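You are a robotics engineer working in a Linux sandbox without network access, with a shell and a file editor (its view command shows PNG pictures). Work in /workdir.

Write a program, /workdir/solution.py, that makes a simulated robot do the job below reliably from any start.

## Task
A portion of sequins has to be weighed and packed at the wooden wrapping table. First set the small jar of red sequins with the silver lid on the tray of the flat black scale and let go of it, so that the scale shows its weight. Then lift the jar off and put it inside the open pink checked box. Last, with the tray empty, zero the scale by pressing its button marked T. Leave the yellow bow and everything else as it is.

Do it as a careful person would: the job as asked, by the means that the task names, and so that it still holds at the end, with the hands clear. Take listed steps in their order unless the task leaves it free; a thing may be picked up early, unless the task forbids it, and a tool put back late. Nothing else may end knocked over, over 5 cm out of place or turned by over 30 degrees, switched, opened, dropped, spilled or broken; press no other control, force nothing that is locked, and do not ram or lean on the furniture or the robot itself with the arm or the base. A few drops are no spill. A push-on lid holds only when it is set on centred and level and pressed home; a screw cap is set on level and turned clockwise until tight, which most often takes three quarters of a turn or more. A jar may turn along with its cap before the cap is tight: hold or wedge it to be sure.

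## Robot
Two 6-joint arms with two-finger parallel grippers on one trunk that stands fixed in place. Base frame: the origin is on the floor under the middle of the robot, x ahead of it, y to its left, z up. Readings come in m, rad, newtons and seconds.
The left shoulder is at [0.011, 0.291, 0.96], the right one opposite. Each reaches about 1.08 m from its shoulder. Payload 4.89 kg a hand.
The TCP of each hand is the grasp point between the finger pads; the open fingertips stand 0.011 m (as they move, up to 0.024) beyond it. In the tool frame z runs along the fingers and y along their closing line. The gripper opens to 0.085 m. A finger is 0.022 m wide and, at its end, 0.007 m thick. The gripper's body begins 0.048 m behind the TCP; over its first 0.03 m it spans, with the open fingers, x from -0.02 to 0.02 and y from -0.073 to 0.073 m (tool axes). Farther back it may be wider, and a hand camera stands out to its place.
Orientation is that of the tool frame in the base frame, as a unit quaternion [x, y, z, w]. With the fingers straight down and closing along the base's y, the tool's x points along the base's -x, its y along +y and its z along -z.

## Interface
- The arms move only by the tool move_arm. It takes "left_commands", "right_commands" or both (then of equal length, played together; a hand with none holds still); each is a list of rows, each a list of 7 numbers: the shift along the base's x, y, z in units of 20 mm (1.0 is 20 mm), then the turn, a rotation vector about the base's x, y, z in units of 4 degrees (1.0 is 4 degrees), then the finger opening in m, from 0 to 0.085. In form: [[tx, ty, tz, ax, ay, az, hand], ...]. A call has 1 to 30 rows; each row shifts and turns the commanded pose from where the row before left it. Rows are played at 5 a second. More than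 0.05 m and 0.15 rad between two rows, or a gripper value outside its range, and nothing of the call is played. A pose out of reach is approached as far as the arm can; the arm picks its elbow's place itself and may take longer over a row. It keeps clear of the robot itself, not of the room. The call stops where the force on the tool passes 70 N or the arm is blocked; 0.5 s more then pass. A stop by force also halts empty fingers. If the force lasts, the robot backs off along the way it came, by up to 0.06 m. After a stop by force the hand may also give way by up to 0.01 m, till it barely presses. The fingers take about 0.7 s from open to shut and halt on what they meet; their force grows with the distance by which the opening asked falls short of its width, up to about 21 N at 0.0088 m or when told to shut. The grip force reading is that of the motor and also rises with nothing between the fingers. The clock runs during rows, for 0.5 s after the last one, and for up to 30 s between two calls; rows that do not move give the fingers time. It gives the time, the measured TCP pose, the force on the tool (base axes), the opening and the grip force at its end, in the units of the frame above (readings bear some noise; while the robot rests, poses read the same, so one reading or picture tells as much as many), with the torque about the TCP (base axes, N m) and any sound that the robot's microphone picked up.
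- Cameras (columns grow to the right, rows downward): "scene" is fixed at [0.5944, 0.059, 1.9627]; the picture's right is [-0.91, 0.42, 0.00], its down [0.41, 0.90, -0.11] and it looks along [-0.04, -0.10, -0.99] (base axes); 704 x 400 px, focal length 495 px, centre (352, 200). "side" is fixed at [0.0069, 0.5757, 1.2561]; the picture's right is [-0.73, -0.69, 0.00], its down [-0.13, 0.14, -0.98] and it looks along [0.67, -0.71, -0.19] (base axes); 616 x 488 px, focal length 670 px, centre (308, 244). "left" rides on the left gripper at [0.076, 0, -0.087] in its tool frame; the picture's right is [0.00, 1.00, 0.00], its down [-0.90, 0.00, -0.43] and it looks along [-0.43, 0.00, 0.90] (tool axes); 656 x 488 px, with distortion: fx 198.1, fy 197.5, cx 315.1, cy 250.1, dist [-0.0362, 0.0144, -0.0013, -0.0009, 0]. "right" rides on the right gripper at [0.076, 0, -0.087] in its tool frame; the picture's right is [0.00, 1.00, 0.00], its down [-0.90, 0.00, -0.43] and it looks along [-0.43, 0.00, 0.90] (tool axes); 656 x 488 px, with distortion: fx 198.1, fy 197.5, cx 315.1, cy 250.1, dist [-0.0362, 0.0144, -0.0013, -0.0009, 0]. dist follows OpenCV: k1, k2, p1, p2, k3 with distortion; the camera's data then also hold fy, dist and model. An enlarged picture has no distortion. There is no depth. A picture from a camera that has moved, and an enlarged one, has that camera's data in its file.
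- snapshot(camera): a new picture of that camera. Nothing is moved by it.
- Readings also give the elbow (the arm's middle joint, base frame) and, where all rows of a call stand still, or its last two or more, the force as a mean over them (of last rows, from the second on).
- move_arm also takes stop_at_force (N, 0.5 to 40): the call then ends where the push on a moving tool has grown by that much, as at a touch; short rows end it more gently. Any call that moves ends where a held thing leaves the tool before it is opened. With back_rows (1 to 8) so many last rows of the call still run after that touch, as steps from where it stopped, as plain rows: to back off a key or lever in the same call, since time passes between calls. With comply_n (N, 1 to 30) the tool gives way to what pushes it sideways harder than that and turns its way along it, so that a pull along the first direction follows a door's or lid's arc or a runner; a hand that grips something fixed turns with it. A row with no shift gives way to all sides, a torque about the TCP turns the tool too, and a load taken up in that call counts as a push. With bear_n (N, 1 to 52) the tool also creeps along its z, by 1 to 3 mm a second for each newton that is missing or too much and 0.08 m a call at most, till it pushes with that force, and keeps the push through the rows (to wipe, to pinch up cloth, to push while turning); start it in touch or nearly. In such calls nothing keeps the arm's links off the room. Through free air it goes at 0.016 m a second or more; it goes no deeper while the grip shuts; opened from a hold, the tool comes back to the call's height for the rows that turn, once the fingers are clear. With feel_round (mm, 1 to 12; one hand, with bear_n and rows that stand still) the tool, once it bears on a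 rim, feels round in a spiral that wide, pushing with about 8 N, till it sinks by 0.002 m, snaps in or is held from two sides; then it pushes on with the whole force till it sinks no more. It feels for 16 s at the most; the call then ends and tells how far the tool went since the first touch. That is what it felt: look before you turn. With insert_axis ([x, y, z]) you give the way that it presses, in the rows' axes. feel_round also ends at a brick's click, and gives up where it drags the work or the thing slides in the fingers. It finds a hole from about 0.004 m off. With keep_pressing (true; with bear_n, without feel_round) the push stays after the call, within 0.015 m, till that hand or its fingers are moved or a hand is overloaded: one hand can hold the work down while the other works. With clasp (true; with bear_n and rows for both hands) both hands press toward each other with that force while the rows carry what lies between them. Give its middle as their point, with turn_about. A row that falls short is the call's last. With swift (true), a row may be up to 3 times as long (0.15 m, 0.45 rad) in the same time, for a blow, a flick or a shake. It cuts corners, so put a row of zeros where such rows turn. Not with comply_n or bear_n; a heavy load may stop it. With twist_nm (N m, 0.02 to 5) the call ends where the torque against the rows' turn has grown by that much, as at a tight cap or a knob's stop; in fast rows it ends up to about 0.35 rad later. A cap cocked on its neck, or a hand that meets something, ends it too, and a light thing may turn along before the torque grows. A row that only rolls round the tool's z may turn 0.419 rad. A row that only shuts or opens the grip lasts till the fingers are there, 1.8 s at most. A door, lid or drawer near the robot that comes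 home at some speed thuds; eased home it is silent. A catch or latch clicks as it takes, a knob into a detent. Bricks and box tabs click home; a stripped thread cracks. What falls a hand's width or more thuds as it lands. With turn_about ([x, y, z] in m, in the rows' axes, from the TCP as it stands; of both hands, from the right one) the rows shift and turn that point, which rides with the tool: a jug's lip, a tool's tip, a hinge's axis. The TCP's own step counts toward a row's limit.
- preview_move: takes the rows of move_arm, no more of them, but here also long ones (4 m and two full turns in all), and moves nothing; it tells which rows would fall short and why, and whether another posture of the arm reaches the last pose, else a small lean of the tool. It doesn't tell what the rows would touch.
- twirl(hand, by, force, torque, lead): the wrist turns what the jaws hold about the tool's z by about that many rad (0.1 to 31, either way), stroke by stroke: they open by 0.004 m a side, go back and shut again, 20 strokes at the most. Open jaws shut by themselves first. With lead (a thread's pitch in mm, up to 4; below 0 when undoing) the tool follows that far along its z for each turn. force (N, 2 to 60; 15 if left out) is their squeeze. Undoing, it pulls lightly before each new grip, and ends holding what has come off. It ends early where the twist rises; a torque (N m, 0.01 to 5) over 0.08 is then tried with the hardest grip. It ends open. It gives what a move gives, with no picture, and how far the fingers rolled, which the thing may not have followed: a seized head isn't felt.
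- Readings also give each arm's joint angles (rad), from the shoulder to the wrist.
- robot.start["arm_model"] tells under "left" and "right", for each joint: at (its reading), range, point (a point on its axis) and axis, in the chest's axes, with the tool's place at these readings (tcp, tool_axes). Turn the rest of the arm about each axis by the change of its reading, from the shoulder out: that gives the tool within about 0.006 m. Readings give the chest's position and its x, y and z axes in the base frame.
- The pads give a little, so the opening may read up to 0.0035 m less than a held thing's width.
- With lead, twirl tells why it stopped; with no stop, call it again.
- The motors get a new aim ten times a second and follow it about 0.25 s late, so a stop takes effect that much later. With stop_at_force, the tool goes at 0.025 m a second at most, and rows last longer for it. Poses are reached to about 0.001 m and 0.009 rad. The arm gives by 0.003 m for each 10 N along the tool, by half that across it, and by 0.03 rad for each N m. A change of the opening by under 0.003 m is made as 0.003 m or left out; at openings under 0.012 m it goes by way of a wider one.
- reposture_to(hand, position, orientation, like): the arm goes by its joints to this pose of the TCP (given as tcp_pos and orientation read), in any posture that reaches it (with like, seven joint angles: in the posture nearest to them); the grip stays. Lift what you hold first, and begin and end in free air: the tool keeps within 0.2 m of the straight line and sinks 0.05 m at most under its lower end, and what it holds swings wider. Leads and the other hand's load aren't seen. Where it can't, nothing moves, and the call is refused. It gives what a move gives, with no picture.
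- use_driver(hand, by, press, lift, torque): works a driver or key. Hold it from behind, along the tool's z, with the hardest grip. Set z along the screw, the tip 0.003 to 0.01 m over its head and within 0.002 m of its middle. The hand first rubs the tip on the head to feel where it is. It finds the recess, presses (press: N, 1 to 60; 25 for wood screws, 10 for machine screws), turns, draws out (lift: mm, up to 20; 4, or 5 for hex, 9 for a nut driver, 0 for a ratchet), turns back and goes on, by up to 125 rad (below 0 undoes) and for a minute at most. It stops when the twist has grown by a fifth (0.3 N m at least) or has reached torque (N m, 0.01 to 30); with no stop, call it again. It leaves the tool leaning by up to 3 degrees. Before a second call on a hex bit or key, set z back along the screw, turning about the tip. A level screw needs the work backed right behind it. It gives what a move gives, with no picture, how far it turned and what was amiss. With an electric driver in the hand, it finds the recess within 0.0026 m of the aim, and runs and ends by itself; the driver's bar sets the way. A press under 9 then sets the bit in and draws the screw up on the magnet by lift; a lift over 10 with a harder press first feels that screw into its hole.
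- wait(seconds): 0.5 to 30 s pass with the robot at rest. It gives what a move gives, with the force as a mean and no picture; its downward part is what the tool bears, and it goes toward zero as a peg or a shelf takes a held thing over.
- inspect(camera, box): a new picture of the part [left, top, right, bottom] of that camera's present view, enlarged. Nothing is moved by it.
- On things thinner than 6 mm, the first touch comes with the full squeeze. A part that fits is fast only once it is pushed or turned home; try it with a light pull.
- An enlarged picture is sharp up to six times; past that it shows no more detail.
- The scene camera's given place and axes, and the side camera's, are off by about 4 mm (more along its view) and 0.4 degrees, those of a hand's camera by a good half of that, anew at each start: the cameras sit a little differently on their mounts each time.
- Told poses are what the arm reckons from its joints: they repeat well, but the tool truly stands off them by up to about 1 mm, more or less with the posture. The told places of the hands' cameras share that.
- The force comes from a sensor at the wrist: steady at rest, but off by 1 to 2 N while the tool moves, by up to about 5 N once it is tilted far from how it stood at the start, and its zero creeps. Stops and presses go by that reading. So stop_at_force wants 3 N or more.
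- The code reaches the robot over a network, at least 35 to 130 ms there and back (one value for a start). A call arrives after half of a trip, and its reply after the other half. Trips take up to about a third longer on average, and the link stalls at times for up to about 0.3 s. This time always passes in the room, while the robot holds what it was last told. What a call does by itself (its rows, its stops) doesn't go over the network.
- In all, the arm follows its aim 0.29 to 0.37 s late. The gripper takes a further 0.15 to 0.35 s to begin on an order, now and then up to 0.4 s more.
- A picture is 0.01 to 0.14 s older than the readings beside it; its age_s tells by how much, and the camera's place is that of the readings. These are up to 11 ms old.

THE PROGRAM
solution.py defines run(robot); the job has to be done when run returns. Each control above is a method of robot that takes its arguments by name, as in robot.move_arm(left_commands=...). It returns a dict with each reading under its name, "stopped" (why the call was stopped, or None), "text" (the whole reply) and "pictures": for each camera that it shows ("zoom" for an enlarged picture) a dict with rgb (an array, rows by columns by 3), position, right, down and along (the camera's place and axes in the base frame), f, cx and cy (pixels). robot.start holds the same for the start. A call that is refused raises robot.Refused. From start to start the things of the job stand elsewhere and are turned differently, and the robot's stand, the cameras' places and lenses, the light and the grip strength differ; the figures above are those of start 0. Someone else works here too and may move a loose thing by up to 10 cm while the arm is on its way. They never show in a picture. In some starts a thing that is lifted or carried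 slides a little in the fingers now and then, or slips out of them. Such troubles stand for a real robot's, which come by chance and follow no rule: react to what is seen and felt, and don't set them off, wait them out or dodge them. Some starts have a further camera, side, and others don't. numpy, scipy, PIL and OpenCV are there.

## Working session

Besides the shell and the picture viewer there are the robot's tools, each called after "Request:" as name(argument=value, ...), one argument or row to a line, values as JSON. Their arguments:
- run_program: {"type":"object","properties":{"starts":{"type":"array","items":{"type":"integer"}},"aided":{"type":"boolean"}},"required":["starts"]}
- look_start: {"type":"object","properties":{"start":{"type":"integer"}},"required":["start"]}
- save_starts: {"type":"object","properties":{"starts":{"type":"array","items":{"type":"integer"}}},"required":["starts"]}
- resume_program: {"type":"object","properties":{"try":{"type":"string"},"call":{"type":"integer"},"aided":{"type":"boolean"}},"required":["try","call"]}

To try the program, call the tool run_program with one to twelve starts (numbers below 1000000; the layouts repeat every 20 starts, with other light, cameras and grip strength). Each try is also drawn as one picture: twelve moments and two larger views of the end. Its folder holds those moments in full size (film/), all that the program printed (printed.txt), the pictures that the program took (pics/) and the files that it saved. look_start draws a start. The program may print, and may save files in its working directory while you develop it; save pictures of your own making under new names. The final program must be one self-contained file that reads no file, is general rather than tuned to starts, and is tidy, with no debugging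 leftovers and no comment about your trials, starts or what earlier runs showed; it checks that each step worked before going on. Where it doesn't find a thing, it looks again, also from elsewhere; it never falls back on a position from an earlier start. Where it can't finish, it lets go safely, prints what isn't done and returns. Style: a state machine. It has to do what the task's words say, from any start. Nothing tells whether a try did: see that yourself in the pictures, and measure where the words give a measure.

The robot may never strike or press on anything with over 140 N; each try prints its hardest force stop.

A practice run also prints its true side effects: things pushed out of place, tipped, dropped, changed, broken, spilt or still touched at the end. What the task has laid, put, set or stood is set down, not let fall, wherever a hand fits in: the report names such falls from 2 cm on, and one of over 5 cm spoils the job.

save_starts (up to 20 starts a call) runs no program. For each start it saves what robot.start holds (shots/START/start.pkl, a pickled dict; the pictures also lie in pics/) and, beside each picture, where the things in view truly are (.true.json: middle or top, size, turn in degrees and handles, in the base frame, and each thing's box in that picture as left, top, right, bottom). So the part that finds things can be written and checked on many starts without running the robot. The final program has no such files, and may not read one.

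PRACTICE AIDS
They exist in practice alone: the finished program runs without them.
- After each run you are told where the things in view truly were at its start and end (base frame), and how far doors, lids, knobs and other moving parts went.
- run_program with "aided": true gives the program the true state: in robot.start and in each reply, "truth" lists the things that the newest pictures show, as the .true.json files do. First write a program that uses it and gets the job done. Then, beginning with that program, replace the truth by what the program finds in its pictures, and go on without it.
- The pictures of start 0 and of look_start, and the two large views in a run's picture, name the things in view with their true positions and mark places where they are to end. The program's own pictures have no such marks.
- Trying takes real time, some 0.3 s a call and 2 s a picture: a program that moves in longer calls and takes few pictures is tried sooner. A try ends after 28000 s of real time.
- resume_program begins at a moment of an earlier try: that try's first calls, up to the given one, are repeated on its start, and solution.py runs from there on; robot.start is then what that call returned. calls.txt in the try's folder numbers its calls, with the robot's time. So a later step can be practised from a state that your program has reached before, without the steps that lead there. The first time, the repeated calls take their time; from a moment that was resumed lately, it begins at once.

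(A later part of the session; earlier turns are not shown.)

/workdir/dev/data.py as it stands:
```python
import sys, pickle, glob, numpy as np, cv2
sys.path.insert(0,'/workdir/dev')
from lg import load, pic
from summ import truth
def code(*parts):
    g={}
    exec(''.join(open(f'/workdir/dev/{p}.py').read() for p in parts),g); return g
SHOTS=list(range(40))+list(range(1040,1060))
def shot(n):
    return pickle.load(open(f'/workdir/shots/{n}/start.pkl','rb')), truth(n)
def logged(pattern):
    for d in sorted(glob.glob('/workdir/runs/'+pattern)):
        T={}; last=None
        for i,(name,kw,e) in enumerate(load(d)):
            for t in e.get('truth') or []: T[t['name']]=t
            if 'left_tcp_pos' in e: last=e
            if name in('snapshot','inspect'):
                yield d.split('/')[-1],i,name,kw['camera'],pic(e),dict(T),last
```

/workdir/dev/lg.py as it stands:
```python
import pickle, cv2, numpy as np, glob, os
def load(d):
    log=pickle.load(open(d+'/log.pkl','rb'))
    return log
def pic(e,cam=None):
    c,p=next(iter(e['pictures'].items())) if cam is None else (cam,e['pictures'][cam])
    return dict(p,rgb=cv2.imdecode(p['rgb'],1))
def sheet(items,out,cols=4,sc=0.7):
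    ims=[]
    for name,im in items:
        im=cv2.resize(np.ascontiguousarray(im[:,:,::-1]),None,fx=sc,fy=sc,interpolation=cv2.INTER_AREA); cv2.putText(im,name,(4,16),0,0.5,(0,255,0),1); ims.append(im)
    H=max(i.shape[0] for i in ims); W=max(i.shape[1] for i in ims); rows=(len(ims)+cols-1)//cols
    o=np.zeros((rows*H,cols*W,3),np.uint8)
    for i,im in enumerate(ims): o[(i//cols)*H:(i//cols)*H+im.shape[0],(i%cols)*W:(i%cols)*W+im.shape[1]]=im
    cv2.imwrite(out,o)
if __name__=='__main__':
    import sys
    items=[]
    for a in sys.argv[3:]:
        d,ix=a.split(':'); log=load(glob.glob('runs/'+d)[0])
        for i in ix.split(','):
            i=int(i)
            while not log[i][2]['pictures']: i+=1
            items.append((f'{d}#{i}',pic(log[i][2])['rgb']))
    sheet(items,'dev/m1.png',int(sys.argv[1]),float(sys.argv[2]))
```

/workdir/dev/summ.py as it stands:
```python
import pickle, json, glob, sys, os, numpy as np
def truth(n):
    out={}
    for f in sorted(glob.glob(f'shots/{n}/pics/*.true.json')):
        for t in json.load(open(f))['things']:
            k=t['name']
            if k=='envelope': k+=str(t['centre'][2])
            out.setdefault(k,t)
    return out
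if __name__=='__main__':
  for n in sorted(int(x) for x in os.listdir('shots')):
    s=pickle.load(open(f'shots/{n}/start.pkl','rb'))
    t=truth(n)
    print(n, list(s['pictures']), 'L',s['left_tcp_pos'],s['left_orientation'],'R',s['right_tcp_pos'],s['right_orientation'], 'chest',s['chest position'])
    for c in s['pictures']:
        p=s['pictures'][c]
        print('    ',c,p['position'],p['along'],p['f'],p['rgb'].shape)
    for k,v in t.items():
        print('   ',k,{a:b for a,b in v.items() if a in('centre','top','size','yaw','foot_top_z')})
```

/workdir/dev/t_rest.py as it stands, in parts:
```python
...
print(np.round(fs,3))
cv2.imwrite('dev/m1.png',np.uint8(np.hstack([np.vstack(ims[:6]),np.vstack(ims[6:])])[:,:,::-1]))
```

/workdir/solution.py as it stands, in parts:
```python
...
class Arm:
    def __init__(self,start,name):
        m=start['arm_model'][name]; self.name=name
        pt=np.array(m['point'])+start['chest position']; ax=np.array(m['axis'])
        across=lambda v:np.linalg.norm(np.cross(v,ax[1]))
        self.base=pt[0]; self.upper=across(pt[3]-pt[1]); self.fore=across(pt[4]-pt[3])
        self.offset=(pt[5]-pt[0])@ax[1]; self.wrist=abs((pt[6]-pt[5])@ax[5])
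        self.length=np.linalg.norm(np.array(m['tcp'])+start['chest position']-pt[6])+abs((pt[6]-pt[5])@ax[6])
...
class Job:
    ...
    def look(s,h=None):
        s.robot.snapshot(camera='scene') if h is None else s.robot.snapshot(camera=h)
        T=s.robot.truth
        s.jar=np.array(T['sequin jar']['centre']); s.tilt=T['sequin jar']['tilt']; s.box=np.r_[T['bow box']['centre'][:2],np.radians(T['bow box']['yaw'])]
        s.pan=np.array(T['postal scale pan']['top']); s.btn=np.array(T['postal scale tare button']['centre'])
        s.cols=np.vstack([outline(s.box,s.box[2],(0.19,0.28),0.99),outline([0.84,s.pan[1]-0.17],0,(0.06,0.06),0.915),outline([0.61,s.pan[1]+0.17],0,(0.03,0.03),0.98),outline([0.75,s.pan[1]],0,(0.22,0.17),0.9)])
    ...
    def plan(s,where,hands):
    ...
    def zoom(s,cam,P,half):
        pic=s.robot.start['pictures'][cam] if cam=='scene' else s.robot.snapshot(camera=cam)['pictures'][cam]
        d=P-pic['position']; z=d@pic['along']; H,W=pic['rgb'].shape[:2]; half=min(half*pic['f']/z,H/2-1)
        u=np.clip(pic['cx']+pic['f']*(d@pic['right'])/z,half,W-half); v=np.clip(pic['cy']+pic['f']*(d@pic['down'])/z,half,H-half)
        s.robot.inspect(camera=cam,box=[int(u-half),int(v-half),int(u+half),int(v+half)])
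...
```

```bash
cd /workdir && cat > dev/p0.py <<'E'
"""Weigh the jar of sequins, pack it in the pink box and zero the scale.

A hand's pose is (x, y, z, yaw, tilt): the TCP, the turn about the vertical, and the
lean about the fingers' closing line that raises the camera's side of the hand.
"""
from collections import Counter, namedtuple

import cv2
import numpy as np
from scipy.spatial.transform import Rotation

# Sizes of the table and of the things on it, in metres.
TABLE = 0.88
JAR_RADIUS, JAR_HEIGHT = 0.0245, 0.064
BOX_SIZE, BOX_RIM, BOX_FLOOR = (0.19, 0.28), TABLE + 0.11, TABLE + 0.011
SCALE_SIZE, TRAY, BUTTON_TOP = (0.22, 0.17), TABLE + 0.018, TABLE + 0.021
CLUTTER_TOP = TABLE + 0.1

# Parts of the scale, in its own axes.
TRAY_AT, TRAY_SIZE = (0.018, 0.0), (0.146, 0.14)
DISPLAY_AT, DISPLAY_SIZE = (-0.086, 0.0), (0.024, 0.06)
BUTTON_AT = (-0.086, -0.055)

# How the hands work.
OPEN, SHUT = 0.085, 0.0
SHUT_TIPS = 0.023           # reach of the shut fingertips beyond the TCP
STANDING_GRIP = 0.037       # height of the TCP over the foot of a standing jar
LYING_GRIP = 0.029          # and over the underside of a lying one
HOVER = 0.09                # height over a grip from which the jar is looked at
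FLIGHT = BOX_RIM + 0.06     # height at which an empty hand passes over everything
PARKED = {"left": np.array([0.4, 0.46, 1.16, 0, 0]), "right": np.array([0.4, -0.46, 1.16, 0, 0])}
LOOKOUTS = (("left", np.array([0.58, 0.0, 1.25, 0, -0.4])),
            ("right", np.array([0.62, -0.25, 1.17, 0, -0.4])),
            ("left", np.array([0.62, 0.2, 1.17, 0, -0.4])))


E
cat > dev/p1.py <<'E'
# ------------------------------------------------------------------ geometry

def turn(angle):
    return np.array([[np.cos(angle), -np.sin(angle)], [np.sin(angle), np.cos(angle)]])


def ramp(value, zero, one):
    return np.clip((value - zero) / (one - zero), 0, 1)


def length(vector):
    return np.linalg.norm(vector, axis=-1)


def strongest(matches):
    return max(matches, key=lambda match: match[0])


class Rect(namedtuple("Rect", "x y yaw size")):
    """A rectangle seen from above."""

    @property
    def centre(self):
        return np.array([self.x, self.y])

    def point(self, local):
        return self.centre + np.asarray(local) @ turn(self.yaw).T

    def part(self, local, size):
        return Rect(*self.point(local), self.yaw, size)

    def corners(self):
        return self.point(np.array([[1, 1], [-1, 1], [-1, -1], [1, -1]]) * self.size / 2)

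    def distance(self, xy):
        """Distance from the outline, negative inside."""
        over = np.abs((xy - self.centre) @ turn(self.yaw)) - np.array(self.size) / 2
        return length(np.maximum(over, 0)) + np.minimum(over.max(axis=-1), 0)


class Grid:
    """A level raster; rows run along x and columns along y."""

    def __init__(self, centre, half, step):
        count = np.round(np.broadcast_to(half, 2) / step).astype(int)
        self.centre, self.step, self.shape = np.array(centre[:2]), step, tuple(2 * count + 1)
        self.origin = self.centre - count * step
        self.xy = self.origin + step * np.moveaxis(np.indices(self.shape), 0, -1)

    def inner(self, half):
        return np.all(np.abs(self.xy - self.centre) <= half, axis=-1)

    def value(self, raster, xy):
        cell = np.round((xy - self.origin) / self.step).astype(int)
        cell = np.clip(cell, 0, np.array(self.shape) - 1)
        return raster[cell[..., 0], cell[..., 1]]

    def peak(self, raster):
        cell = np.unravel_index(np.argmax(raster), self.shape)
        return float(raster[cell]), self.xy[cell]

    def hull(self, points):
        """How much of each cell the convex hull of the points covers."""
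        cells = np.clip((points - self.origin) / self.step, -3000, 3000)[:, ::-1]
        cover = np.zeros(self.shape, np.uint8)
        cv2.fillConvexPoly(cover, cv2.convexHull(np.int32(cells * 16)), 255, cv2.LINE_AA, 4)
        return cover / np.float32(255)

    def distance_to(self, mask):
        return cv2.distanceTransform(np.uint8(~mask), cv2.DIST_L2, 5) * self.step


WORK = Grid((0.72, 0.0), (0.3, 0.62), 0.003)


# ------------------------------------------------------------------ pictures

class Picture:
    def __init__(self, data, on_hand=False, shift=(0, 0)):
        self.data, self.on_hand = data, on_hand
        self.rgb = np.float32(data["rgb"])
        self.place = np.asarray(data["position"], float) + [*shift, 0]

    def slopes(self, xy, z):
        ray = np.concatenate([xy, np.full_like(xy[..., :1], z)], axis=-1) - self.place
        depth = np.maximum(ray @ self.data["along"], 1e-4)
        return [np.clip(ray @ self.data[axis] / depth, -3, 3) for axis in ("right", "down")]

    def pixels(self, x, y):
        k1, k2, p1, p2, k3 = self.data.get("dist", [0] * 5)
        r2 = x * x + y * y
        radial = 1 + r2 * (k1 + r2 * (k2 + r2 * k3))
        u = x * radial + 2 * p1 * x * y + p2 * (r2 + 2 * x * x)
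        v = y * radial + 2 * p2 * x * y + p1 * (r2 + 2 * y * y)
        return (self.data["cx"] + self.data["f"] * u,
                self.data["cy"] + self.data.get("fy", self.data["f"]) * v)

    def sample(self, xy, z, between_fingers=False):
        """Colours of the points xy at height z, and which of them are in view."""
        x, y = self.slopes(xy, z)
        u, v = self.pixels(x, y)
        rows, columns = self.rgb.shape[:2]
        seen = (u > 1) & (v > 1) & (u < columns - 2) & (v < rows - 2) & (np.hypot(x, y) < 2.5)
        if self.on_hand and not between_fingers:
            seen &= y < -0.18 + 0.68 * np.maximum(np.abs(x) - 0.25, 0)
        colours = cv2.remap(self.rgb, np.float32(u), np.float32(v), cv2.INTER_LINEAR,
                            borderMode=cv2.BORDER_REPLICATE)
        return colours, seen

    def silhouette(self, rect, top):
        """The part of the table that an upright block covers or hides."""
        foot, eye = rect.corners(), self.place
        cast = eye[:2] + (foot - eye[:2]) * (eye[2] - TABLE) / max(eye[2] - top, 0.01)
        return WORK.hull(np.vstack([foot, cast]))


def correlate(raster, kernel):
    return cv2.filter2D(np.float32(raster), -1, np.float32(kernel), borderType=cv2.BORDER_CONSTANT)


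def mean_over(raster, region):
    return correlate(raster, region / region.sum())


def tones(rgb):
    """Hue in degrees (red is 0), saturation and brightness."""
    hue, saturation, value = cv2.split(cv2.cvtColor(rgb / np.float32(255), cv2.COLOR_RGB2HSV))
    return (hue + 180) % 360 - 180, saturation, value


def gradients(rgb):
    return np.gradient(cv2.GaussianBlur(np.log(rgb + 25), (0, 0), 0.9), axis=(0, 1))


def sharpness(rgb):
    gx, gy = gradients(rgb)
    return np.sqrt((gx * gx + gy * gy).sum(axis=-1))


def edge_directions(rgb, seen):
    """Cosine and sine of twice the direction across each edge, however faint it is."""
    gx, gy = gradients(rgb)
    xx, yy, xy = (gx * gx).sum(axis=-1), (gy * gy).sum(axis=-1), (gx * gy).sum(axis=-1)
    strength = np.sqrt(xx + yy)
    crest = strength / (cv2.dilate(strength, np.ones((3, 3))) + 1e-6)
    weight = seen * crest / (strength ** 2 + 0.008 ** 2)
    return (xx - yy) * weight, 2 * xy * weight


# ------------------------------------------------------------------ finding the jar

Jar = namedtuple("Jar", "xy heading")   # heading: where the lid of a lying jar points, else None


def lid_scores(picture, grid, z, by_colour):
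    """For each cell: how well a round silver lid at height z, centred there, fits."""
    rgb, seen = picture.sample(grid.xy, z, between_fingers=True)
    cosine, sine = edge_directions(rgb, seen)
    offset = Grid((0, 0), JAR_RADIUS + 3 * grid.step, grid.step).xy
    radius, angle = length(offset), np.arctan2(offset[..., 1], offset[..., 0])
    ring = np.exp(-0.5 * ((radius - JAR_RADIUS + 0.0004) / (0.6 * grid.step)) ** 2)
    ring /= ring.sum()
    outline = correlate(cosine, ring * np.cos(2 * angle)) + correlate(sine, ring * np.sin(2 * angle))
    if not by_colour:
        return outline
    _, saturation, value = tones(rgb)
    silver = ramp(saturation, 0.45, 0.3) * ramp(value, 0.12, 0.25) * seen
    return outline * ramp(mean_over(silver, radius < JAR_RADIUS - 0.003), 0.3, 0.85)


def best_lid(picture, near, within, heights, by_colour=False):
    """The best match for the lid close to a place: its score and its middle."""
    grid = Grid(near, within + JAR_RADIUS + 0.005, 0.001)
    allowed = grid.inner(within)
    score, xy, z = strongest((*grid.peak(lid_scores(picture, grid, z, by_colour) * allowed), z)
                             for z in heights)
    return score, np.append(xy, z)


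def roundness(picture, lid):
    """The share of the lid's rim along which the picture has an edge."""
    angles = np.linspace(0, 2 * np.pi, 120, endpoint=False)
    radii = JAR_RADIUS - 0.0003 + 0.0005 * np.arange(-10, 11)
    xy = lid[:2] + radii[:, None] * np.column_stack([np.cos(angles), np.sin(angles)])[:, None]
    rgb, _ = picture.sample(xy, lid[2], between_fingers=True)
    sectors = np.log(rgb + 25).reshape(24, 5, -1, 3).mean(axis=1)
    edges = length(sectors[:, 3:] - sectors[:, :-3])
    rim, inside = edges[:, 6:12].max(axis=1), edges[:, :5].max(axis=1)
    return float(np.mean(ramp(rim / (inside + 0.01), 1.0, 2.0)))


def standing_jar(picture, near, within, by_colour):
    """The likeliest standing jar round a place, and how sure that is."""
    grid = Grid(near, np.add(within, JAR_RADIUS + 0.005), 0.002)
    spread = np.linspace(-1, 1, 7) if picture.on_hand else np.zeros(1)
    matches = []
    for z in BOX_FLOOR + JAR_HEIGHT + 0.012 * spread[::3]:
        scores = lid_scores(picture, grid, z, by_colour) * grid.inner(within)
        for _ in range(3):
            xy = grid.peak(scores)[1]
            scores[length(grid.xy - xy) < 0.02] = 0
            score, lid = best_lid(picture, xy, 0.008, z + 0.009 * spread, by_colour)
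            matches.append((score * roundness(picture, lid), Jar(lid[:2], None)))
    return strongest(matches)


def lying_jar(picture, near, within, floor):
    """The likeliest jar on its side (red, then a pale neck and lid), and how sure that is."""
    grid = Grid(near, np.add(within, 0.05), 0.002)
    rgb, seen = picture.sample(grid.xy, floor + 1.4 * JAR_RADIUS, between_fingers=True)
    cosine, sine = edge_directions(rgb, seen)
    hue, saturation, value = tones(rgb)
    red = ramp(np.abs(hue - 2), 20, 14) * ramp(saturation, 0.58, 0.72) * ramp(value, 0.1, 0.2) * seen
    pale = ramp(saturation, 0.5, 0.3) * ramp(value, 0.25, 0.4) * seen
    offset = Grid((0, 0), 0.05, grid.step).xy
    matches = []
    for heading in np.radians(np.arange(0, 360, 5)):
        along, across = np.moveaxis(offset @ turn(heading), -1, 0)
        sequins = Rect(*turn(heading)[:, 0] * -0.012, heading, (0.04, 0.045)).distance(offset)
        neck = (along > 0.009) & (along < JAR_HEIGHT / 2)
        body = mean_over(red, sequins < 0) - mean_over(red, (sequins > 0) & (sequins < 0.012))
        crosswise = cosine * np.cos(2 * heading) + sine * np.sin(2 * heading)
        end = (np.abs(along - JAR_HEIGHT / 2) < 0.003) & (np.abs(across) < 0.02)
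        sides = neck & (np.abs(np.abs(across) - JAR_RADIUS) < 0.002)
        outline = (mean_over(crosswise, end) - mean_over(crosswise, sides)) / 2
        scores = body * mean_over(pale, neck & (np.abs(across) < 0.021)) * ramp(outline, -0.2, 0.7)
        score, xy = grid.peak(scores * grid.inner(within))
        matches.append((score, Jar(xy, heading)))
    return strongest(matches)


def find_jar(picture, room, near, within, by_colour):
    sure, jar = standing_jar(picture, near, within, by_colour)
    if sure > 0.42:
        return jar
    sure, jar = lying_jar(picture, near, within, BOX_FLOOR)
    if sure > 0.25:
        return lying_jar(picture, jar.xy, 0.02, room.floor(jar.xy))[1]
    return None


# ------------------------------------------------------------------ finding the box and the scale

def woodness(rgb):
    hue, saturation, value = tones(rgb)
    brown = ramp(hue, 17, 23) * ramp(hue, 46, 42)
    return brown * ramp(saturation, 0.33, 0.45) * ramp(value, 0.2, 0.32)


def box_evidence(rgb):
    """+1 on the box's pink, -1 on what is brown, 0 on anything else."""
    hue, saturation, value = tones(rgb)
    coloured = ramp(saturation, 0.12, 0.22) * ramp(value, 0.12, 0.2)
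    pink = ramp(hue, -35, -22) * ramp(hue, 14, 8) * ramp(saturation, 0.85, 0.75)
    return coloured * (pink - ramp(hue, 14, 22) * ramp(hue, 70, 55))


def scale_evidence(rgb):
    """+1 on what is black, -1 on what is bright brown, 0 on anything else."""
    hue, saturation, value = tones(rgb)
    chroma = saturation * value
    black = ramp(value, 0.55, 0.4) * ramp(chroma, 0.17, 0.11)
    return black - ramp(chroma, 0.15, 0.21) * ramp(hue, 12, 20) * ramp(hue, 60, 48)


Block = namedtuple("Block", "name size top evidence")
BOX = Block("box", BOX_SIZE, BOX_RIM, box_evidence)
SCALE = Block("scale", SCALE_SIZE, TRAY, scale_evidence)


def search_block(block, picture, front):
    """The rough outline of a block anywhere on the table, or None."""
    grid = Grid(WORK.centre, (0.36, 0.66), 0.006)
    rgb, seen = picture.sample(grid.xy, block.top)
    evidence = block.evidence(rgb) * seen
    offset = Grid((0, 0), 0.2, grid.step).xy
    matches = []
    for yaw in np.radians(np.arange(-90, 90, 7.5)):
        distance = Rect(0, 0, yaw, block.size).distance(offset)
        inner = mean_over(evidence, (distance < 0) & (distance > -0.025))
        outer = mean_over(evidence, (distance > 0) & (distance < 0.025))
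        scores = np.minimum(inner + 0.15, (inner - outer) / 2) * (grid.xy[..., 0] > front + 0.03)
        matches.append((*grid.peak(scores), yaw))
    score, xy, yaw = strongest(matches)
    return Rect(*xy, yaw, block.size) if score > 0.3 else None


def refine_block(block, pictures, rect):
    """Shift and turn an outline until it best explains the pictures."""
    views = []
    for picture in pictures:
        rgb, seen = picture.sample(WORK.xy, TABLE)
        views.append((picture, block.evidence(rgb) * seen))

    def score(place):
        outline = Rect(*place, block.size)
        return sum(np.vdot(evidence, view.silhouette(outline, block.top)) for view, evidence in views)

    place, step = np.array(rect[:3]), 0.016
    best = score(place)
    while step > 0.0009:
        trials = place + step * np.vstack([np.diag([1, 1, 8]), -np.diag([1, 1, 8])])
        gain, trial = strongest((score(trial) - best, trial) for trial in trials)
        if gain > 150 * step:
            best, place = best + gain, trial
        else:
            step /= 2
    return Rect(*place, block.size)


def bare_share(block, picture, rect):
    """The share of a block's border in which the picture shows bare wood."""
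    grid = Grid(rect.centre, 0.18, 0.004)
    rgb, seen = picture.sample(grid.xy, block.top)
    distance = rect.distance(grid.xy)
    return float(np.mean((woodness(rgb) * seen)[(distance < -0.005) & (distance > -0.025)]))


def find_display(picture, scale):
    """The best match for the scale's lit display: its contrast and its outline."""
    grid = Grid(scale.point(DISPLAY_AT), 0.07, 0.001)
    rgb, seen = picture.sample(grid.xy, TRAY)
    level = np.log(rgb[..., 1] + 25)
    offset = Grid((0, 0), 0.042, grid.step).xy
    matches = []
    for yaw in scale.yaw + np.radians(np.arange(-6, 7, 2)):
        distance = Rect(0, 0, yaw, DISPLAY_SIZE).distance(offset)
        scores = (mean_over(level, (distance < 0) & (distance > -0.003))
                  - mean_over(level, (distance > 0) & (distance < 0.003)))
        scores *= (mean_over(seen, distance < 0.002) > 0.99) & grid.inner(0.02)
        matches.append((*grid.peak(scores), yaw))
    score, xy, yaw = strongest(matches)
    return score, Rect(*xy, yaw, DISPLAY_SIZE)


def facing(scale, pictures):
    """The scale's outline, turned so that its display is at the right end."""
    ways = (scale, scale._replace(yaw=scale.yaw + np.pi))
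    return max(ways, key=lambda way: sum(find_display(picture, way)[0] for picture in pictures))


def shows_weight(picture, scale):
    """True for a reading of several digits, False for a lone zero, None if unreadable."""
    contrast, display = find_display(picture, scale)
    if contrast < 0.4:
        return None
    local = Grid((0, 0), np.array(DISPLAY_SIZE) / 2 - 0.0025, 0.0004).xy
    green = cv2.GaussianBlur(picture.sample(display.point(local), TRAY)[0][..., 1], (0, 0), 1)
    paper = cv2.morphologyEx(green, cv2.MORPH_CLOSE, np.ones((17, 17)))
    ink = np.sort(1 - green / (paper + 1), axis=0)[-6:].mean(axis=0)
    if ink.max() < 0.2:
        return None
    span = np.ptp(local[0, ink > max(0.1, 0.35 * ink.max()), 1]) / DISPLAY_SIZE[1]
    return None if span < 0.35 else bool(span > 0.58)


def find_button(picture, scale):
    """The middle of the round button with the white T, or None."""
    grid = Grid(BUTTON_AT, 0.035, 0.0005)
    rgb, seen = picture.sample(scale.point(grid.xy), BUTTON_TOP)
    offset = Grid((0, 0), 0.007, grid.step).xy
    bar = Rect(0.0036, 0, 0, (0.0016, 0.0082)).distance(offset)
    stem = Rect(0, 0, 0, (0.0088, 0.0016)).distance(offset)
    glyph = np.float32(ramp(np.minimum(bar, stem), 0.0006, -0.0004))
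    match = cv2.matchTemplate(np.ascontiguousarray(rgb[..., 1]), glyph, cv2.TM_CCOEFF_NORMED)
    match = np.pad(match, len(glyph) // 2) * (mean_over(seen, length(offset) < 0.007) > 0.99)
    score, local = grid.peak(match)
    return scale.point(local) if score > 0.7 else None


def find_front(picture):
    """The x of the table's near edge, where the floor's dull brown turns to wood."""
    rgb, _ = picture.sample(WORK.xy, TABLE)
    yellow = np.log((rgb[..., 1] + 25) ** 2 / (rgb[..., 2] + 25))
    jumps = np.median((yellow[3:] - yellow[:-3])[:, 60:-60], axis=1)
    xs = WORK.xy[2:-1, 0, 0]
    return float(xs[np.argmax(jumps * (xs < 0.62))])


def find_clutter(picture, front, known):
    """Outlines of the other things on the table; grain, glare and shadows are left out."""
    rgb, seen = picture.sample(WORK.xy, TABLE)
    lighter = sharpness(np.maximum(rgb, cv2.medianBlur(np.uint8(rgb), 51))) > 0.085
    ignored = ~seen | (WORK.xy[..., 0] < front)
    for rect, top in known:
        ignored |= picture.silhouette(rect, top) > 0
    edges = (sharpness(rgb) > 0.16) & (WORK.distance_to(lighter) < 0.012)
    edges &= WORK.distance_to(ignored) > 0.018
    return edges & (correlate(edges, np.ones((5, 5))) > 5.5)


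E
cat > dev/p2.py <<'E'
# ------------------------------------------------------------------ planning

# The open hand as balls in its own axes: x, y, z, radius.
HAND = np.array(
    [(0, side * y, z, radius) for side in (-1, 1) for y, z, radius in (
        (0.047, 0.003, 0.012), (0.05, -0.015, 0.013), (0.055, -0.035, 0.016),
        (0.054, -0.06, 0.024), (0.035, -0.085, 0.03))]
    + [(0, 0, z, radius) for z, radius in (
        (-0.075, 0.032), (-0.11, 0.044), (-0.15, 0.046), (-0.19, 0.046), (-0.242, 0.07))]
    + [(0.082, 0, -0.098, 0.034), (0.05, 0, -0.12, 0.02)])
YAWS = np.radians(np.arange(-220, 221, 10))
LEANS = np.radians([0, 12, 24, 34])
BARRED = 20.0   # a cost from which on a pose or a way is not taken

Plan = namedtuple("Plan", "cost hand grip goal")


def axes(poses):
    """The tool's axes, as columns."""
    cy, sy = np.cos(poses[..., 3]), np.sin(poses[..., 3])
    ct, st = np.cos(poses[..., 4]), np.sin(poses[..., 4])
    rows = ([-cy * ct, -sy, -cy * st], [-sy * ct, cy, -sy * st], [st, 0 * st, -ct])
    return np.stack([np.stack(row, axis=-1) for row in rows], axis=-2)


def at_height(poses, z):
    poses = np.array(poses, float)
    poses[..., 2] = z
    return poses


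def raised(poses, by):
    return at_height(poses, poses[..., 2] + by)


def hand_balls(poses):
    return poses[..., None, :3] + HAND[:, :3] @ np.swapaxes(axes(poses), -1, -2)


def poses_at(spots, heights, yaws, tilt):
    """One pose for each spot and each yaw."""
    spots = np.atleast_2d(spots)
    poses = np.zeros((len(spots), len(yaws), 5))
    poses[..., :2], poses[..., 2] = spots[:, None], np.reshape(heights, (-1, 1))
    poses[..., 3], poses[..., 4] = yaws, tilt
    return poses.reshape(-1, 5)


class Arm:
    """What one arm can reach, from the lengths in its model."""

    def __init__(self, start, hand):
        model = start["arm_model"][hand]
        point, axis = np.add(model["point"], start["chest position"]), np.array(model["axis"])
        tcp = np.add(model["tcp"], start["chest position"])
        self.base = point[0]
        self.upper = length(np.cross(point[3] - point[1], axis[1]))
        self.fore = length(np.cross(point[4] - point[3], axis[1]))
        self.offset = (point[5] - point[0]) @ axis[1]
        self.wrist = abs((point[6] - point[5]) @ axis[5])
        self.tool = length(tcp - point[6]) + abs((point[6] - point[5]) @ axis[6])

    def strain(self, poses):
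        """0 in an easy posture, rising toward the arm's limits and barred beyond them."""
        tool = axes(poses)
        wrist = poses[..., :3] - self.tool * tool[..., 2] - self.base
        reach = np.maximum(length(wrist[..., :2]), 0.2)
        heading = np.arctan2(wrist[..., 1], wrist[..., 0]) - np.arcsin(self.offset / reach)
        side = np.stack([-np.sin(heading), np.cos(heading), 0 * heading], axis=-1)
        link = np.cross(tool[..., 2], side)
        spread = length(link)
        link /= spread[..., None] + 1e-9
        span = length(wrist - self.wrist * link - self.offset * side)
        elbow = np.arccos(np.clip((span ** 2 - self.upper ** 2 - self.fore ** 2)
                                  / (2 * self.upper * self.fore), -1, 1))
        roll = np.arctan2(-(link * tool[..., 1]).sum(axis=-1), -(link * tool[..., 0]).sum(axis=-1))
        roll += 2 * np.pi * np.round((poses[..., 3] - heading - roll) / (2 * np.pi))
        barred = ((elbow < 0.3) | (np.abs(roll) > 2.9) | (spread < 0.5) | (reach < 0.28)
                  | (self.base[0] + wrist[..., 0] > 0.84))
        return 4 * np.maximum(0.6 - elbow, 0) + 100 * barred


class Room:
    """The table with the box, the scale and whatever else is in the way."""

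    def __init__(self, front, box, scale, clutter):
        self.front, self.box, self.scale = front, box, scale
        self.clutter = WORK.distance_to(clutter)

    def on_tray(self, xy):
        return self.scale.part(TRAY_AT, TRAY_SIZE).distance(xy) < -JAR_RADIUS

    def in_box(self, xy):
        return self.box.distance(xy) < 0

    def floor(self, xy):
        return np.where(self.in_box(xy), BOX_FLOOR, np.where(self.scale.distance(xy) < 0, TRAY, TABLE))

    def obstacles(self, xy):
        """Level distance to the box's walls, the scale and the clutter, each with its top."""
        return ((np.abs(self.box.distance(xy)), BOX_RIM),
                (np.maximum(self.scale.distance(xy), 0), BUTTON_TOP),
                (WORK.value(self.clutter, xy), CLUTTER_TOP))

    def level_room(self, xy):
        """How far the flat surface under a place stretches round it."""
        return np.minimum.reduce([
            np.abs(self.box.distance(xy)), np.abs(self.scale.distance(xy)) + 0.01,
            length(xy - self.scale.point(BUTTON_AT)), WORK.value(self.clutter, xy),
            xy[..., 0] - self.front - 0.02])

    def free_spots(self, near, within, step, radius):
        spots = Grid(near, within, step).xy.reshape(-1, 2)
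        return spots[self.level_room(spots) > radius]

    def crowding(self, poses):
        """0 for a hand well clear of everything, barred where it would touch."""
        balls = hand_balls(poses)
        cost = 0
        for (distance, top), price in zip(self.obstacles(balls[..., :2]), (50, 50, 5)):
            gap = np.hypot(distance, np.maximum(balls[..., 2] - top, 0)) - HAND[:, 3]
            gap = gap.min(axis=-1)
            wanted = 0.015 if top == BUTTON_TOP else 0.03
            cost = cost + 150 * np.maximum(wanted - gap, 0) + price * ramp(gap, 0.006, -0.004)
        return cost

    def lowest(self, poses, hang):
        """The least TCP height at which the hand, and a jar hanging that far below it, are clear."""
        balls = hand_balls(at_height(poses, 0))
        radius = HAND[:, 3] + 0.01
        z = self.floor(poses[..., :2]) + hang + 0.012
        for distance, top in self.obstacles(balls[..., :2]):
            over = top + np.sqrt(np.maximum(radius ** 2 - distance ** 2, 0)) - balls[..., 2]
            z = np.maximum(z, np.where(distance < radius, over, 0).max(axis=-1))
        for (distance, top), margin in zip(self.obstacles(poses[..., :2]), (0.05, 0.009, 0.012)):
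            z = np.maximum(z, np.where(distance < JAR_RADIUS + 0.012, top + hang + margin, 0))
        return z


def pose_costs(arm, room, poses):
    """What it costs to work at each pose and to come down to it from above."""
    inside = room.in_box(poses[:, :2])
    high = at_height(poses, np.where(inside, BOX_RIM + 0.05 + STANDING_GRIP, poses[:, 2] + HOVER))
    return np.maximum(arm.strain(poses), arm.strain(high)) + room.crowding(poses)


def best_pose(arm, room, poses, yaw, extra=0):
    costs = pose_costs(arm, room, poses) + 0.1 * np.abs(poses[:, 3] - yaw) + extra
    return costs.min(), poses[costs.argmin()]


def best_goal(arm, room, spots, wanted, hang, yaws, tilt, yaw):
    """The best pose in which to put the jar down, near the wanted place."""
    if len(spots) == 0:
        return np.inf, None
    poses = poses_at(spots, room.floor(spots) + hang, yaws, tilt)
    return best_pose(arm, room, poses, yaw, 8 * length(poses[:, :2] - wanted))


def standing_plans(hand, arm, room, jar, spots, yaw):
    """Ways to take a standing jar to one of the spots."""
    for lean in LEANS:
        grips = poses_at(jar.xy, room.floor(jar.xy) + STANDING_GRIP, YAWS, lean)
        take, grip = best_pose(arm, room, grips, yaw)
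        put, goal = best_goal(arm, room, spots, spots.mean(axis=0), STANDING_GRIP, YAWS, lean, grip[3])
        yield Plan(take + put + 1.2 * lean, hand, grip, goal)


def lying_plans(hand, arm, room, jar, yaw):
    """Ways to stand a lying jar up, or else to lay it where that can be done."""
    spots = room.free_spots((room.front + 0.13, 0), (0.1, 0.4), 0.025, 0.055)
    spots = spots[room.floor(spots) != BOX_FLOOR]
    z = room.floor(jar.xy) + LYING_GRIP
    laps = 2 * np.pi * np.arange(-2, 2)
    for tilt in np.radians([-42, -32, -22]):
        take, grip = best_pose(arm, room, poses_at(jar.xy, z, jar.heading + np.pi + laps, tilt), yaw)
        put, goal = best_goal(arm, room, spots, jar.xy, JAR_HEIGHT / 2, YAWS, tilt + np.pi / 2, grip[3])
        yield Plan(take + put + tilt, hand, grip, goal)
    for quarter in np.pi / 2 * np.arange(4):
        for lean in LEANS:
            grips = poses_at(jar.xy, z, jar.heading + quarter + laps, lean)
            take, grip = best_pose(arm, room, grips, yaw)
            yaws = (np.pi + quarter + laps[:, None] + np.radians([-30, 0, 30])).ravel()
            put, goal = best_goal(arm, room, spots, jar.xy, LYING_GRIP, yaws, lean, grip[3])
            yield Plan(take + put + lean + 6, hand, grip, goal)


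def route(arm, room, start, goal, hang):
    """The lowest clear way for a held jar, keeping over flat surfaces where it can."""
    span = length(goal[:2] - start[:2])
    count = int(max(span / 0.012, length(goal[3:] - start[3:]) / 0.1)) + 3
    t = np.linspace(0, 1, count)[:, None]
    bends = Grid((0, 0), 1, 0.2).xy.reshape(-1, 1, 2) * min(0.6 * span, 0.25)
    controls = np.tile(start + np.array([[0.5], [0], [1]]) * (goal - start), (len(bends), 1, 1))
    controls[..., :2] = (start[:2] + goal[:2]) / 2 + bends
    ways = (1 - t) ** 2 * start + 2 * t * (1 - t) * controls.reshape(-1, 1, 5) + t ** 2 * goal
    z = np.pad(room.lowest(ways, hang), ((0, 0), (1, 1)), mode="edge")
    z = np.maximum.reduce([z[:, :-2], z[:, 1:-1], z[:, 2:]])
    z = np.minimum(np.maximum.accumulate(z, axis=1), np.maximum.accumulate(z[:, ::-1], axis=1)[:, ::-1])
    ways[..., 2] = z
    xy = ways[..., :2]
    risk = 1 + 30 * (z - hang - room.floor(xy)) + 8 * ramp(room.level_room(xy), 0.06, 0.015)
    costs = (length(np.diff(xy, axis=1)) * risk[:, 1:]).sum(axis=1)
    costs += 0.2 * arm.strain(ways).mean(axis=1) + 5 * z.max(axis=1)
    return ways[costs.argmin()]


def legs(room, way, hang):
    """Cut a way into short legs, shortest where a jar that slid down would catch on the scale."""
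    leg, used = [], 0.0
    for before, pose in zip(way[:1].tolist() + way[:-1].tolist(), way):
        clearance = pose[2] - hang - room.floor(pose[:2])
        by_edge = -0.01 < room.scale.distance(pose[:2]) < JAR_RADIUS + 0.025
        stride = 0.2 if clearance > 0.08 else 0.018 if by_edge else 0.055
        leg.append(pose)
        used += length(pose[:2] - before[:2]) / stride + abs(pose[2] - before[2]) / 0.06
        if used >= 1 or pose is way[-1] or len(leg) == 1 and used == 0:
            yield leg
            leg, used = [], 0.0
    if leg:
        yield leg


E
cat > dev/p3.py <<'E'
# ------------------------------------------------------------------ the robot

class Body:
    """Moves and pictures in the terms of this job."""

    def __init__(self, robot):
        self.robot, self.now = robot, robot.start
        self.scene_shift = np.zeros(2)

    def tool(self, hand):
        return Rotation.from_quat(self.now[hand + "_orientation"]).as_matrix()

    def pose(self, hand):
        tool, joints = self.tool(hand), self.now[hand + "_joint angles"]
        yaw = np.arctan2(-tool[0, 1], tool[1, 1])
        wound = (joints[6] - joints[0]) * (1 if hand == "left" else -1)
        yaw += 2 * np.pi * np.round((wound - yaw) / (2 * np.pi))
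        return np.array([*self.now[hand + "_tcp_pos"], yaw, np.arctan2(tool[2, 0], -tool[2, 2])])

    def opening(self, hand):
        return self.now[hand + "_opening"]

    def move(self, hand, path, opening, step=0.04, **options):
        """Go along the poses in straight lines; False if something stopped the hand."""
        here, tool, rows = self.pose(hand), self.tool(hand), []
        for there in np.atleast_2d(path):
            change = there - here
            count = int(max(length(change[:3]) / step, length(change[3:]) / 0.125)) + 1
            for pose in np.linspace(here, there, count + 1)[1:]:
                twist = Rotation.from_matrix(axes(pose) @ tool.T).as_rotvec(degrees=True)
                rows.append([*(change[:3] / count / 0.02).tolist(), *(twist / 4).tolist(), opening])
                tool = axes(pose)
            here = there
        for first in range(0, len(rows), 30):
            self.now = self.robot.move_arm(**{hand + "_commands": rows[first:first + 30]}, **options)
            if self.now["stopped"]:
                return False
        return True

    def feel_down(self, hand, pose, opening, force):
        """Go slowly to the pose; True if the hand touched something on the way."""
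        return not self.move(hand, pose, opening, step=0.0045, stop_at_force=force)

    def fingers(self, hand, opening):
        self.now = self.robot.move_arm(**{hand + "_commands": [[0.0] * 6 + [opening]] * 2})

    def wait(self, seconds):
        self.now = self.robot.wait(seconds=seconds)

    def fly(self, hand, pose, opening=OPEN):
        """Take an empty hand to the pose, over the top of everything unless it is close."""
        here, path = self.pose(hand), [pose]
        if length(pose[:2] - here[:2]) > 0.012 or length(pose[3:] - here[3:]) > 0.1:
            path = [at_height(here, max(here[2], FLIGHT)), at_height(pose, max(pose[2], FLIGHT)), pose]
        return self.move(hand, path, opening)

    def park(self, *hands):
        for hand in hands:
            if length(self.pose(hand) - PARKED[hand]) > 0.03:
                self.fly(hand, PARKED[hand])

    def look(self, camera):
        data = self.robot.snapshot(camera=camera)["pictures"][camera]
        return Picture(data, shift=self.scene_shift) if camera == "scene" else Picture(data, True)

    def zoom(self, camera, view, xy, z, half):
        """An enlarged picture round a place in the camera's present view."""
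        x, y = view.slopes(xy + half * np.array([[1, 1], [1, -1], [-1, 1], [-1, -1]]), z)
        rows, columns = view.rgb.shape[:2]
        u, v = view.pixels(x, y)
        u, v = np.clip(u, 0, columns), np.clip(v, 0, rows)
        if min(np.ptp(u), np.ptp(v)) < 24:
            return view
        box = [int(u.min()), int(v.min()), int(u.max()), int(v.max())]
        data = self.robot.inspect(camera=camera, box=box)["pictures"]["zoom"]
        return Picture(data, shift=view.place[:2] - view.data["position"][:2])


# ------------------------------------------------------------------ the job

class Stuck(Exception):
    """The job cannot go on."""


class Job:
    """The state machine: each state is a method that returns the next one."""

    VISITS = {"survey": 8, "approach": 40, "grasp": 14, "carry": 40, "set_down": 20, "tare": 5}

    def __init__(self, robot):
        self.refused, self.body = robot.Refused, Body(robot)
        self.arms = {hand: Arm(robot.start, hand) for hand in PARKED}
        self.hand, self.room, self.jar, self.plan = "left", None, None, None
        self.holding = False    # the jar is in the fingers
        self.placed = False     # the jar was last set down, not dropped
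        self.lid_height = 0.0   # of the held jar over the TCP, as seen when it was gripped
        self.slide = 0.0        # how far it has slid down since
        self.weighed = self.packed = self.zeroed = False
        self.visits = Counter()

    def run(self):
        state = self.survey
        try:
            while state is not None:
                name = state.__name__
                self.visits[name] += 1
                if self.visits[name] > self.VISITS.get(name, 60):
                    raise Stuck(f"too many attempts at '{name}'")
                state = state()
        except (Stuck, self.refused) as reason:
            print("Stopping:", reason)
            self.let_go()
        steps = (("weighing the jar", self.weighed), ("packing the jar", self.packed),
                 ("zeroing the scale", self.zeroed))
        undone = [step for step, done in steps if not done]
        print("Not done: " + ", ".join(undone) if undone else "Jar weighed and packed, scale zeroed.")

    # -------------------------------------------------------------- states

    def survey(self):
        """Find the box, the scale, the jar and what is in the way."""
        body = self.body
        body.park(self.hand, *PARKED)
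        scene = body.look("scene")
        front = find_front(scene)
        box = scale = jar = None
        for hand, lookout in LOOKOUTS:
            self.take_hand(hand)
            body.fly(hand, lookout)
            close = body.look(hand)
            box = box or self.measure(BOX, scene, close, front)
            scale = scale or self.measure(SCALE, scene, close, front)
            if box and scale:
                shift = np.mean([box[1], scale[1]], axis=0)
                scene = Picture(scene.data, shift=body.scene_shift + shift)
                body.scene_shift, front = body.scene_shift + shift, front + shift[0]
                box, scale = (box[0], np.zeros(2)), (facing(scale[0], [scene, close]), np.zeros(2))
                self.room = Room(front, box[0], scale[0], np.zeros(WORK.shape, bool))
                for picture in (scene, close):
                    jar = jar or find_jar(picture, self.room, (front + 0.17, 0), (0.19, 0.55), True)
            if jar:
                around = Rect(*jar.xy, 0, (JAR_HEIGHT, JAR_HEIGHT))
                known = [(box[0], BOX_RIM), (scale[0], TRAY), (around, TRAY + JAR_HEIGHT)]
                self.room = Room(front, box[0], scale[0], find_clutter(scene, front, known))
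                self.jar = jar
                return self.decide
        if self.visits["survey"] > 3 or self.packed:
            raise Stuck("the " + ("box" if not box else "scale" if not scale else "jar") + " is not in sight")
        return self.survey

    def decide(self):
        """Tick off what the jar's place shows as done, and choose the next step."""
        room, jar = self.room, self.jar
        standing = self.placed and jar.heading is None
        if not self.weighed and standing and room.on_tray(jar.xy):
            return self.weigh
        self.packed = self.weighed and standing and bool(room.in_box(jar.xy))
        if self.packed:
            return self.finish if self.zeroed else self.tare
        self.zeroed = False
        self.plan = self.make_plan()
        if self.plan.cost > BARRED:
            raise Stuck("no hand can take the jar without touching something else")
        self.take_hand(self.plan.hand)
        return self.approach

    def approach(self):
        """Come down over the jar, looking on the way; start again if it has moved."""
        body, grip = self.body, self.plan.grip.copy()
        standing = self.jar.heading is None
        for height in (HOVER, 0.05 if standing else HOVER):
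            pose = raised(grip, height)
            if not standing:
                pose[4] = max(pose[4], 0)
            body.fly(self.hand, pose)
            picture = body.look(self.hand)
            moved = self.follow([picture])
            jar = find_jar(picture, self.room, self.jar.xy, 0.12, False)
            if jar is None:
                return self.survey
            shift = jar.xy - self.jar.xy
            moved |= length(shift) > 0.007 or (jar.heading is None) != standing
            moved |= not standing and not moved and np.cos(jar.heading - self.jar.heading) < 0.99
            self.jar = jar
            if moved:
                return self.decide
            grip[:2] += shift
        self.plan = self.plan._replace(grip=grip)
        return self.grasp

    def grasp(self):
        """Lower the open fingers round the jar and shut them."""
        body, hand, grip = self.body, self.hand, self.plan.grip
        standing = self.jar.heading is None
        body.fly(hand, raised(grip, 0.05))
        if body.feel_down(hand, grip, OPEN, 6):
            return self.withdraw
        if standing:
            picture = body.look(hand)
            score, lid = best_lid(picture, grip, 0.03, self.lid_heights(-0.01))
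            if score * roundness(picture, lid) > 0.4 and length(lid[:2] - grip[:2]) > 0.01:
                return self.withdraw
        self.placed = False
        body.fingers(hand, SHUT)
        widths = (0.048,) if standing else (0.048, JAR_HEIGHT)
        if min(abs(body.opening(hand) - width) for width in widths) > 0.005:
            return self.withdraw
        self.holding, self.slide = True, 0.0
        if standing:
            lid = best_lid(body.look(hand), body.pose(hand), 0.009, self.lid_heights(-0.01))[1]
            self.lid_height = lid[2] - body.pose(hand)[2]
        return self.carry

    def carry(self):
        """Carry the jar low, in short legs, checking the grip and the way after each."""
        body, hand, room = self.body, self.hand, self.room
        goal = self.plan.goal if self.jar.heading is not None else self.standing_goal()
        hang = self.hang() if self.jar.heading is None else 0.042
        self.plan = self.plan._replace(goal=goal)
        start = body.pose(hand)
        if length(goal[:2] - start[:2]) < 0.004 and length(goal[3:] - start[3:]) < 0.05:
            return self.set_down
        way = route(self.arms[hand], room, start, goal, hang)
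        for leg in legs(room, way, hang):
            arrived = body.move(hand, leg, SHUT, step=0.025)
            if not self.still_held():
                return self.withdraw
            pictures = [body.look(hand)]
            if self.slid(pictures[0]) or not arrived:
                return self.carry
            if leg[-1][2] > BOX_RIM or np.array_equal(leg[-1], way[-1]):
                pictures.append(body.look("scene"))
            if self.follow(pictures):
                return self.carry
        return self.set_down

    def set_down(self):
        """Lower the jar until it is felt to stand, then let go."""
        body, hand = self.body, self.hand
        above, floor = body.pose(hand), self.room.floor(self.plan.goal[:2])
        bottom = at_height(self.plan.goal, TABLE + self.hang() - 0.008)
        bottom[2] = max(bottom[2], floor + SHUT_TIPS)
        body.feel_down(hand, bottom, SHUT, 4.5)
        if not self.still_held():
            return self.withdraw
        self.slid(body.look(hand))
        if body.pose(hand)[2] - self.hang() > floor + 0.014:
            body.move(hand, above, SHUT, step=0.02)
            if not self.still_held():
                return self.withdraw
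            self.follow([body.look(hand), body.look("scene")])
            return self.carry
        self.placed = True
        return self.withdraw

    def withdraw(self):
        """Open the fingers, lift the hand and see where the jar is."""
        body, hand = self.body, self.hand
        body.fingers(hand, OPEN)
        self.holding = False
        here = body.pose(hand)
        z = max(here[2], self.room.floor(here[:2]) + STANDING_GRIP + HOVER)
        body.move(hand, at_height(here, z), OPEN, step=0.02)
        picture = body.look(hand)
        self.follow([picture])
        jar = find_jar(picture, self.room, here[:2], 0.12, False)
        if jar is None:
            return self.survey
        self.jar = jar
        return self.decide

    def weigh(self):
        """Leave the jar alone on the tray until the display shows its weight."""
        self.body.wait(2.5)
        self.weighed = self.read_display() is not False
        self.placed = self.weighed
        return self.decide

    def tare(self):
        """Find the T from close by and press it until it clicks."""
        body, room = self.body, self.room
        attempt = self.visits["tare"] - 1
        yaw = (room.scale.yaw + np.pi) % (2 * np.pi) - np.pi + (0, 0.8, -0.8)[attempt % 3]
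        poses = poses_at(room.scale.point(BUTTON_AT), BUTTON_TOP + SHUT_TIPS, YAWS, 0)
        extra = np.abs(poses[:, 3] - yaw)
        options = [(*best_pose(arm, room, poses, yaw, extra), hand) for hand, arm in self.arms.items()]
        cost, press, hand = min(options, key=lambda option: option[0] + 0.3 * (option[2] != self.hand))
        if cost > BARRED:
            raise Stuck("no hand can reach the button")
        self.take_hand(hand)
        for height in (0.09, 0.06):
            body.fly(hand, raised(press, height), SHUT)
            view = body.look(hand)
            if self.follow([view]):
                return self.tare
            button = find_button(body.zoom(hand, view, press[:2], BUTTON_TOP, 0.04), room.scale)
            if button is None:
                body.park(hand)
                self.follow([body.look("scene")])
                return self.tare
            press[:2] = button
        body.move(hand, raised(press, 0.012), SHUT, step=0.015)
        body.feel_down(hand, raised(press, -0.012), SHUT, 9 + 2 * attempt)
        clicked = "click" in str(body.now.get("heard"))
        body.move(hand, raised(press, 0.08), SHUT, step=0.02)
        body.wait(1.5)
        self.zeroed = clicked and not self.read_display()
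        return self.finish if self.zeroed else self.tare

    def finish(self):
        """Take the hands away and make sure that the jar is still in the box."""
        body = self.body
        body.park(self.hand, *PARKED)
        scene = body.look("scene")
        self.follow([scene])
        box = self.room.box
        jar = find_jar(body.zoom("scene", scene, box.centre, BOX_RIM, 0.14), self.room, box.centre, 0.14, True)
        if jar is not None and jar.heading is None and self.room.in_box(jar.xy):
            return None
        return self.survey if self.visits["finish"] == 1 else None

    # -------------------------------------------------------------- helpers

    def take_hand(self, hand):
        if hand != self.hand:
            self.body.park(self.hand)
            self.hand = hand

    @staticmethod
    def measure(block, scene, close, front):
        """A block's outline from the nearer view, and how far off the scene camera sees it."""
        rough = search_block(block, scene, front) or search_block(block, close, front)
        if rough is None:
            return None
        far = refine_block(block, [scene], rough)
        near = refine_block(block, [close], far)
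        shift = near.centre - far.centre
        return near, shift * (length(shift) < 0.03)

    def follow(self, pictures):
        """Look whether the box and the scale are still in place; True if one has moved."""
        moved = False
        for block in (BOX, SCALE):
            rect = getattr(self.room, block.name)
            views = [picture for picture in pictures if picture.place[2] > block.top + 0.06]
            if any(bare_share(block, view, rect) > 0.15 for view in views):
                found = refine_block(block, views, rect)
                if length(found.corners() - rect.corners()).max() > 0.012:
                    setattr(self.room, block.name, found)
                    moved = True
        return moved

    def target_spots(self):
        """Where the jar is to go next: the middle of the tray, or of the box."""
        if self.weighed:
            return self.room.box.point(Grid((0, 0), 1, 1).xy.reshape(-1, 2) * (0.025, 0.045))
        return self.room.scale.point(TRAY_AT + Grid((0, 0), 0.015, 0.015).xy.reshape(-1, 2))

    def make_plan(self):
        plans = []
        for hand, arm in self.arms.items():
            yaw = self.body.pose(hand)[3]
            if self.jar.heading is None:
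                plans += standing_plans(hand, arm, self.room, self.jar, self.target_spots(), yaw)
            else:
                plans += lying_plans(hand, arm, self.room, self.jar, yaw)
        return min(plans, key=lambda plan: plan.cost + 0.3 * (plan.hand != self.hand))

    def standing_goal(self):
        """Where to take the held jar: onward, or to the nearest flat spot for a fresh grip."""
        arm, room, here = self.arms[self.hand], self.room, self.body.pose(self.hand)
        spots = self.target_spots()
        cost, goal = best_goal(arm, room, spots, spots.mean(axis=0), self.hang(), YAWS, here[4], here[3])
        if self.slide > 0.01 or cost > BARRED:
            return self.resting_goal()
        return goal

    def resting_goal(self):
        arm, room, here = self.arms[self.hand], self.room, self.body.pose(self.hand)
        spots = room.free_spots(here, 0.15, 0.01, JAR_RADIUS + 0.008)
        poses = poses_at(spots, room.floor(spots) + self.hang(), here[3] + np.array([0, -0.6, 0.6]), here[4])
        if len(poses) == 0:
            raise Stuck("there is no room to put the jar down")
        return best_pose(arm, room, poses, here[3], 150 * length(poses[:, :2] - here[:2]))[1]

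    def hang(self):
        """How far the foot of the held jar is below the TCP."""
        if self.jar.heading is None:
            return STANDING_GRIP + self.slide
        return self.plan.goal[2] - self.room.floor(self.plan.goal[:2])

    def lid_heights(self, lowest):
        top = self.body.pose(self.hand)[2] + JAR_HEIGHT - STANDING_GRIP
        return top + np.arange(lowest, 0.011, 0.002)

    def still_held(self):
        return self.body.opening(self.hand) > 0.04 and "left the tool" not in str(self.body.now["stopped"])

    def slid(self, picture):
        """Measure how far a standing jar has slid in the fingers; True if that has changed."""
        if self.jar.heading is not None:
            return False
        here = self.body.pose(self.hand)
        score, lid = best_lid(picture, here, 0.009, self.lid_heights(-0.052))
        slide = max(here[2] + self.lid_height - lid[2], 0)
        if score < 0.42 or abs(slide - self.slide) < 0.005:
            return False
        self.slide = slide
        return True

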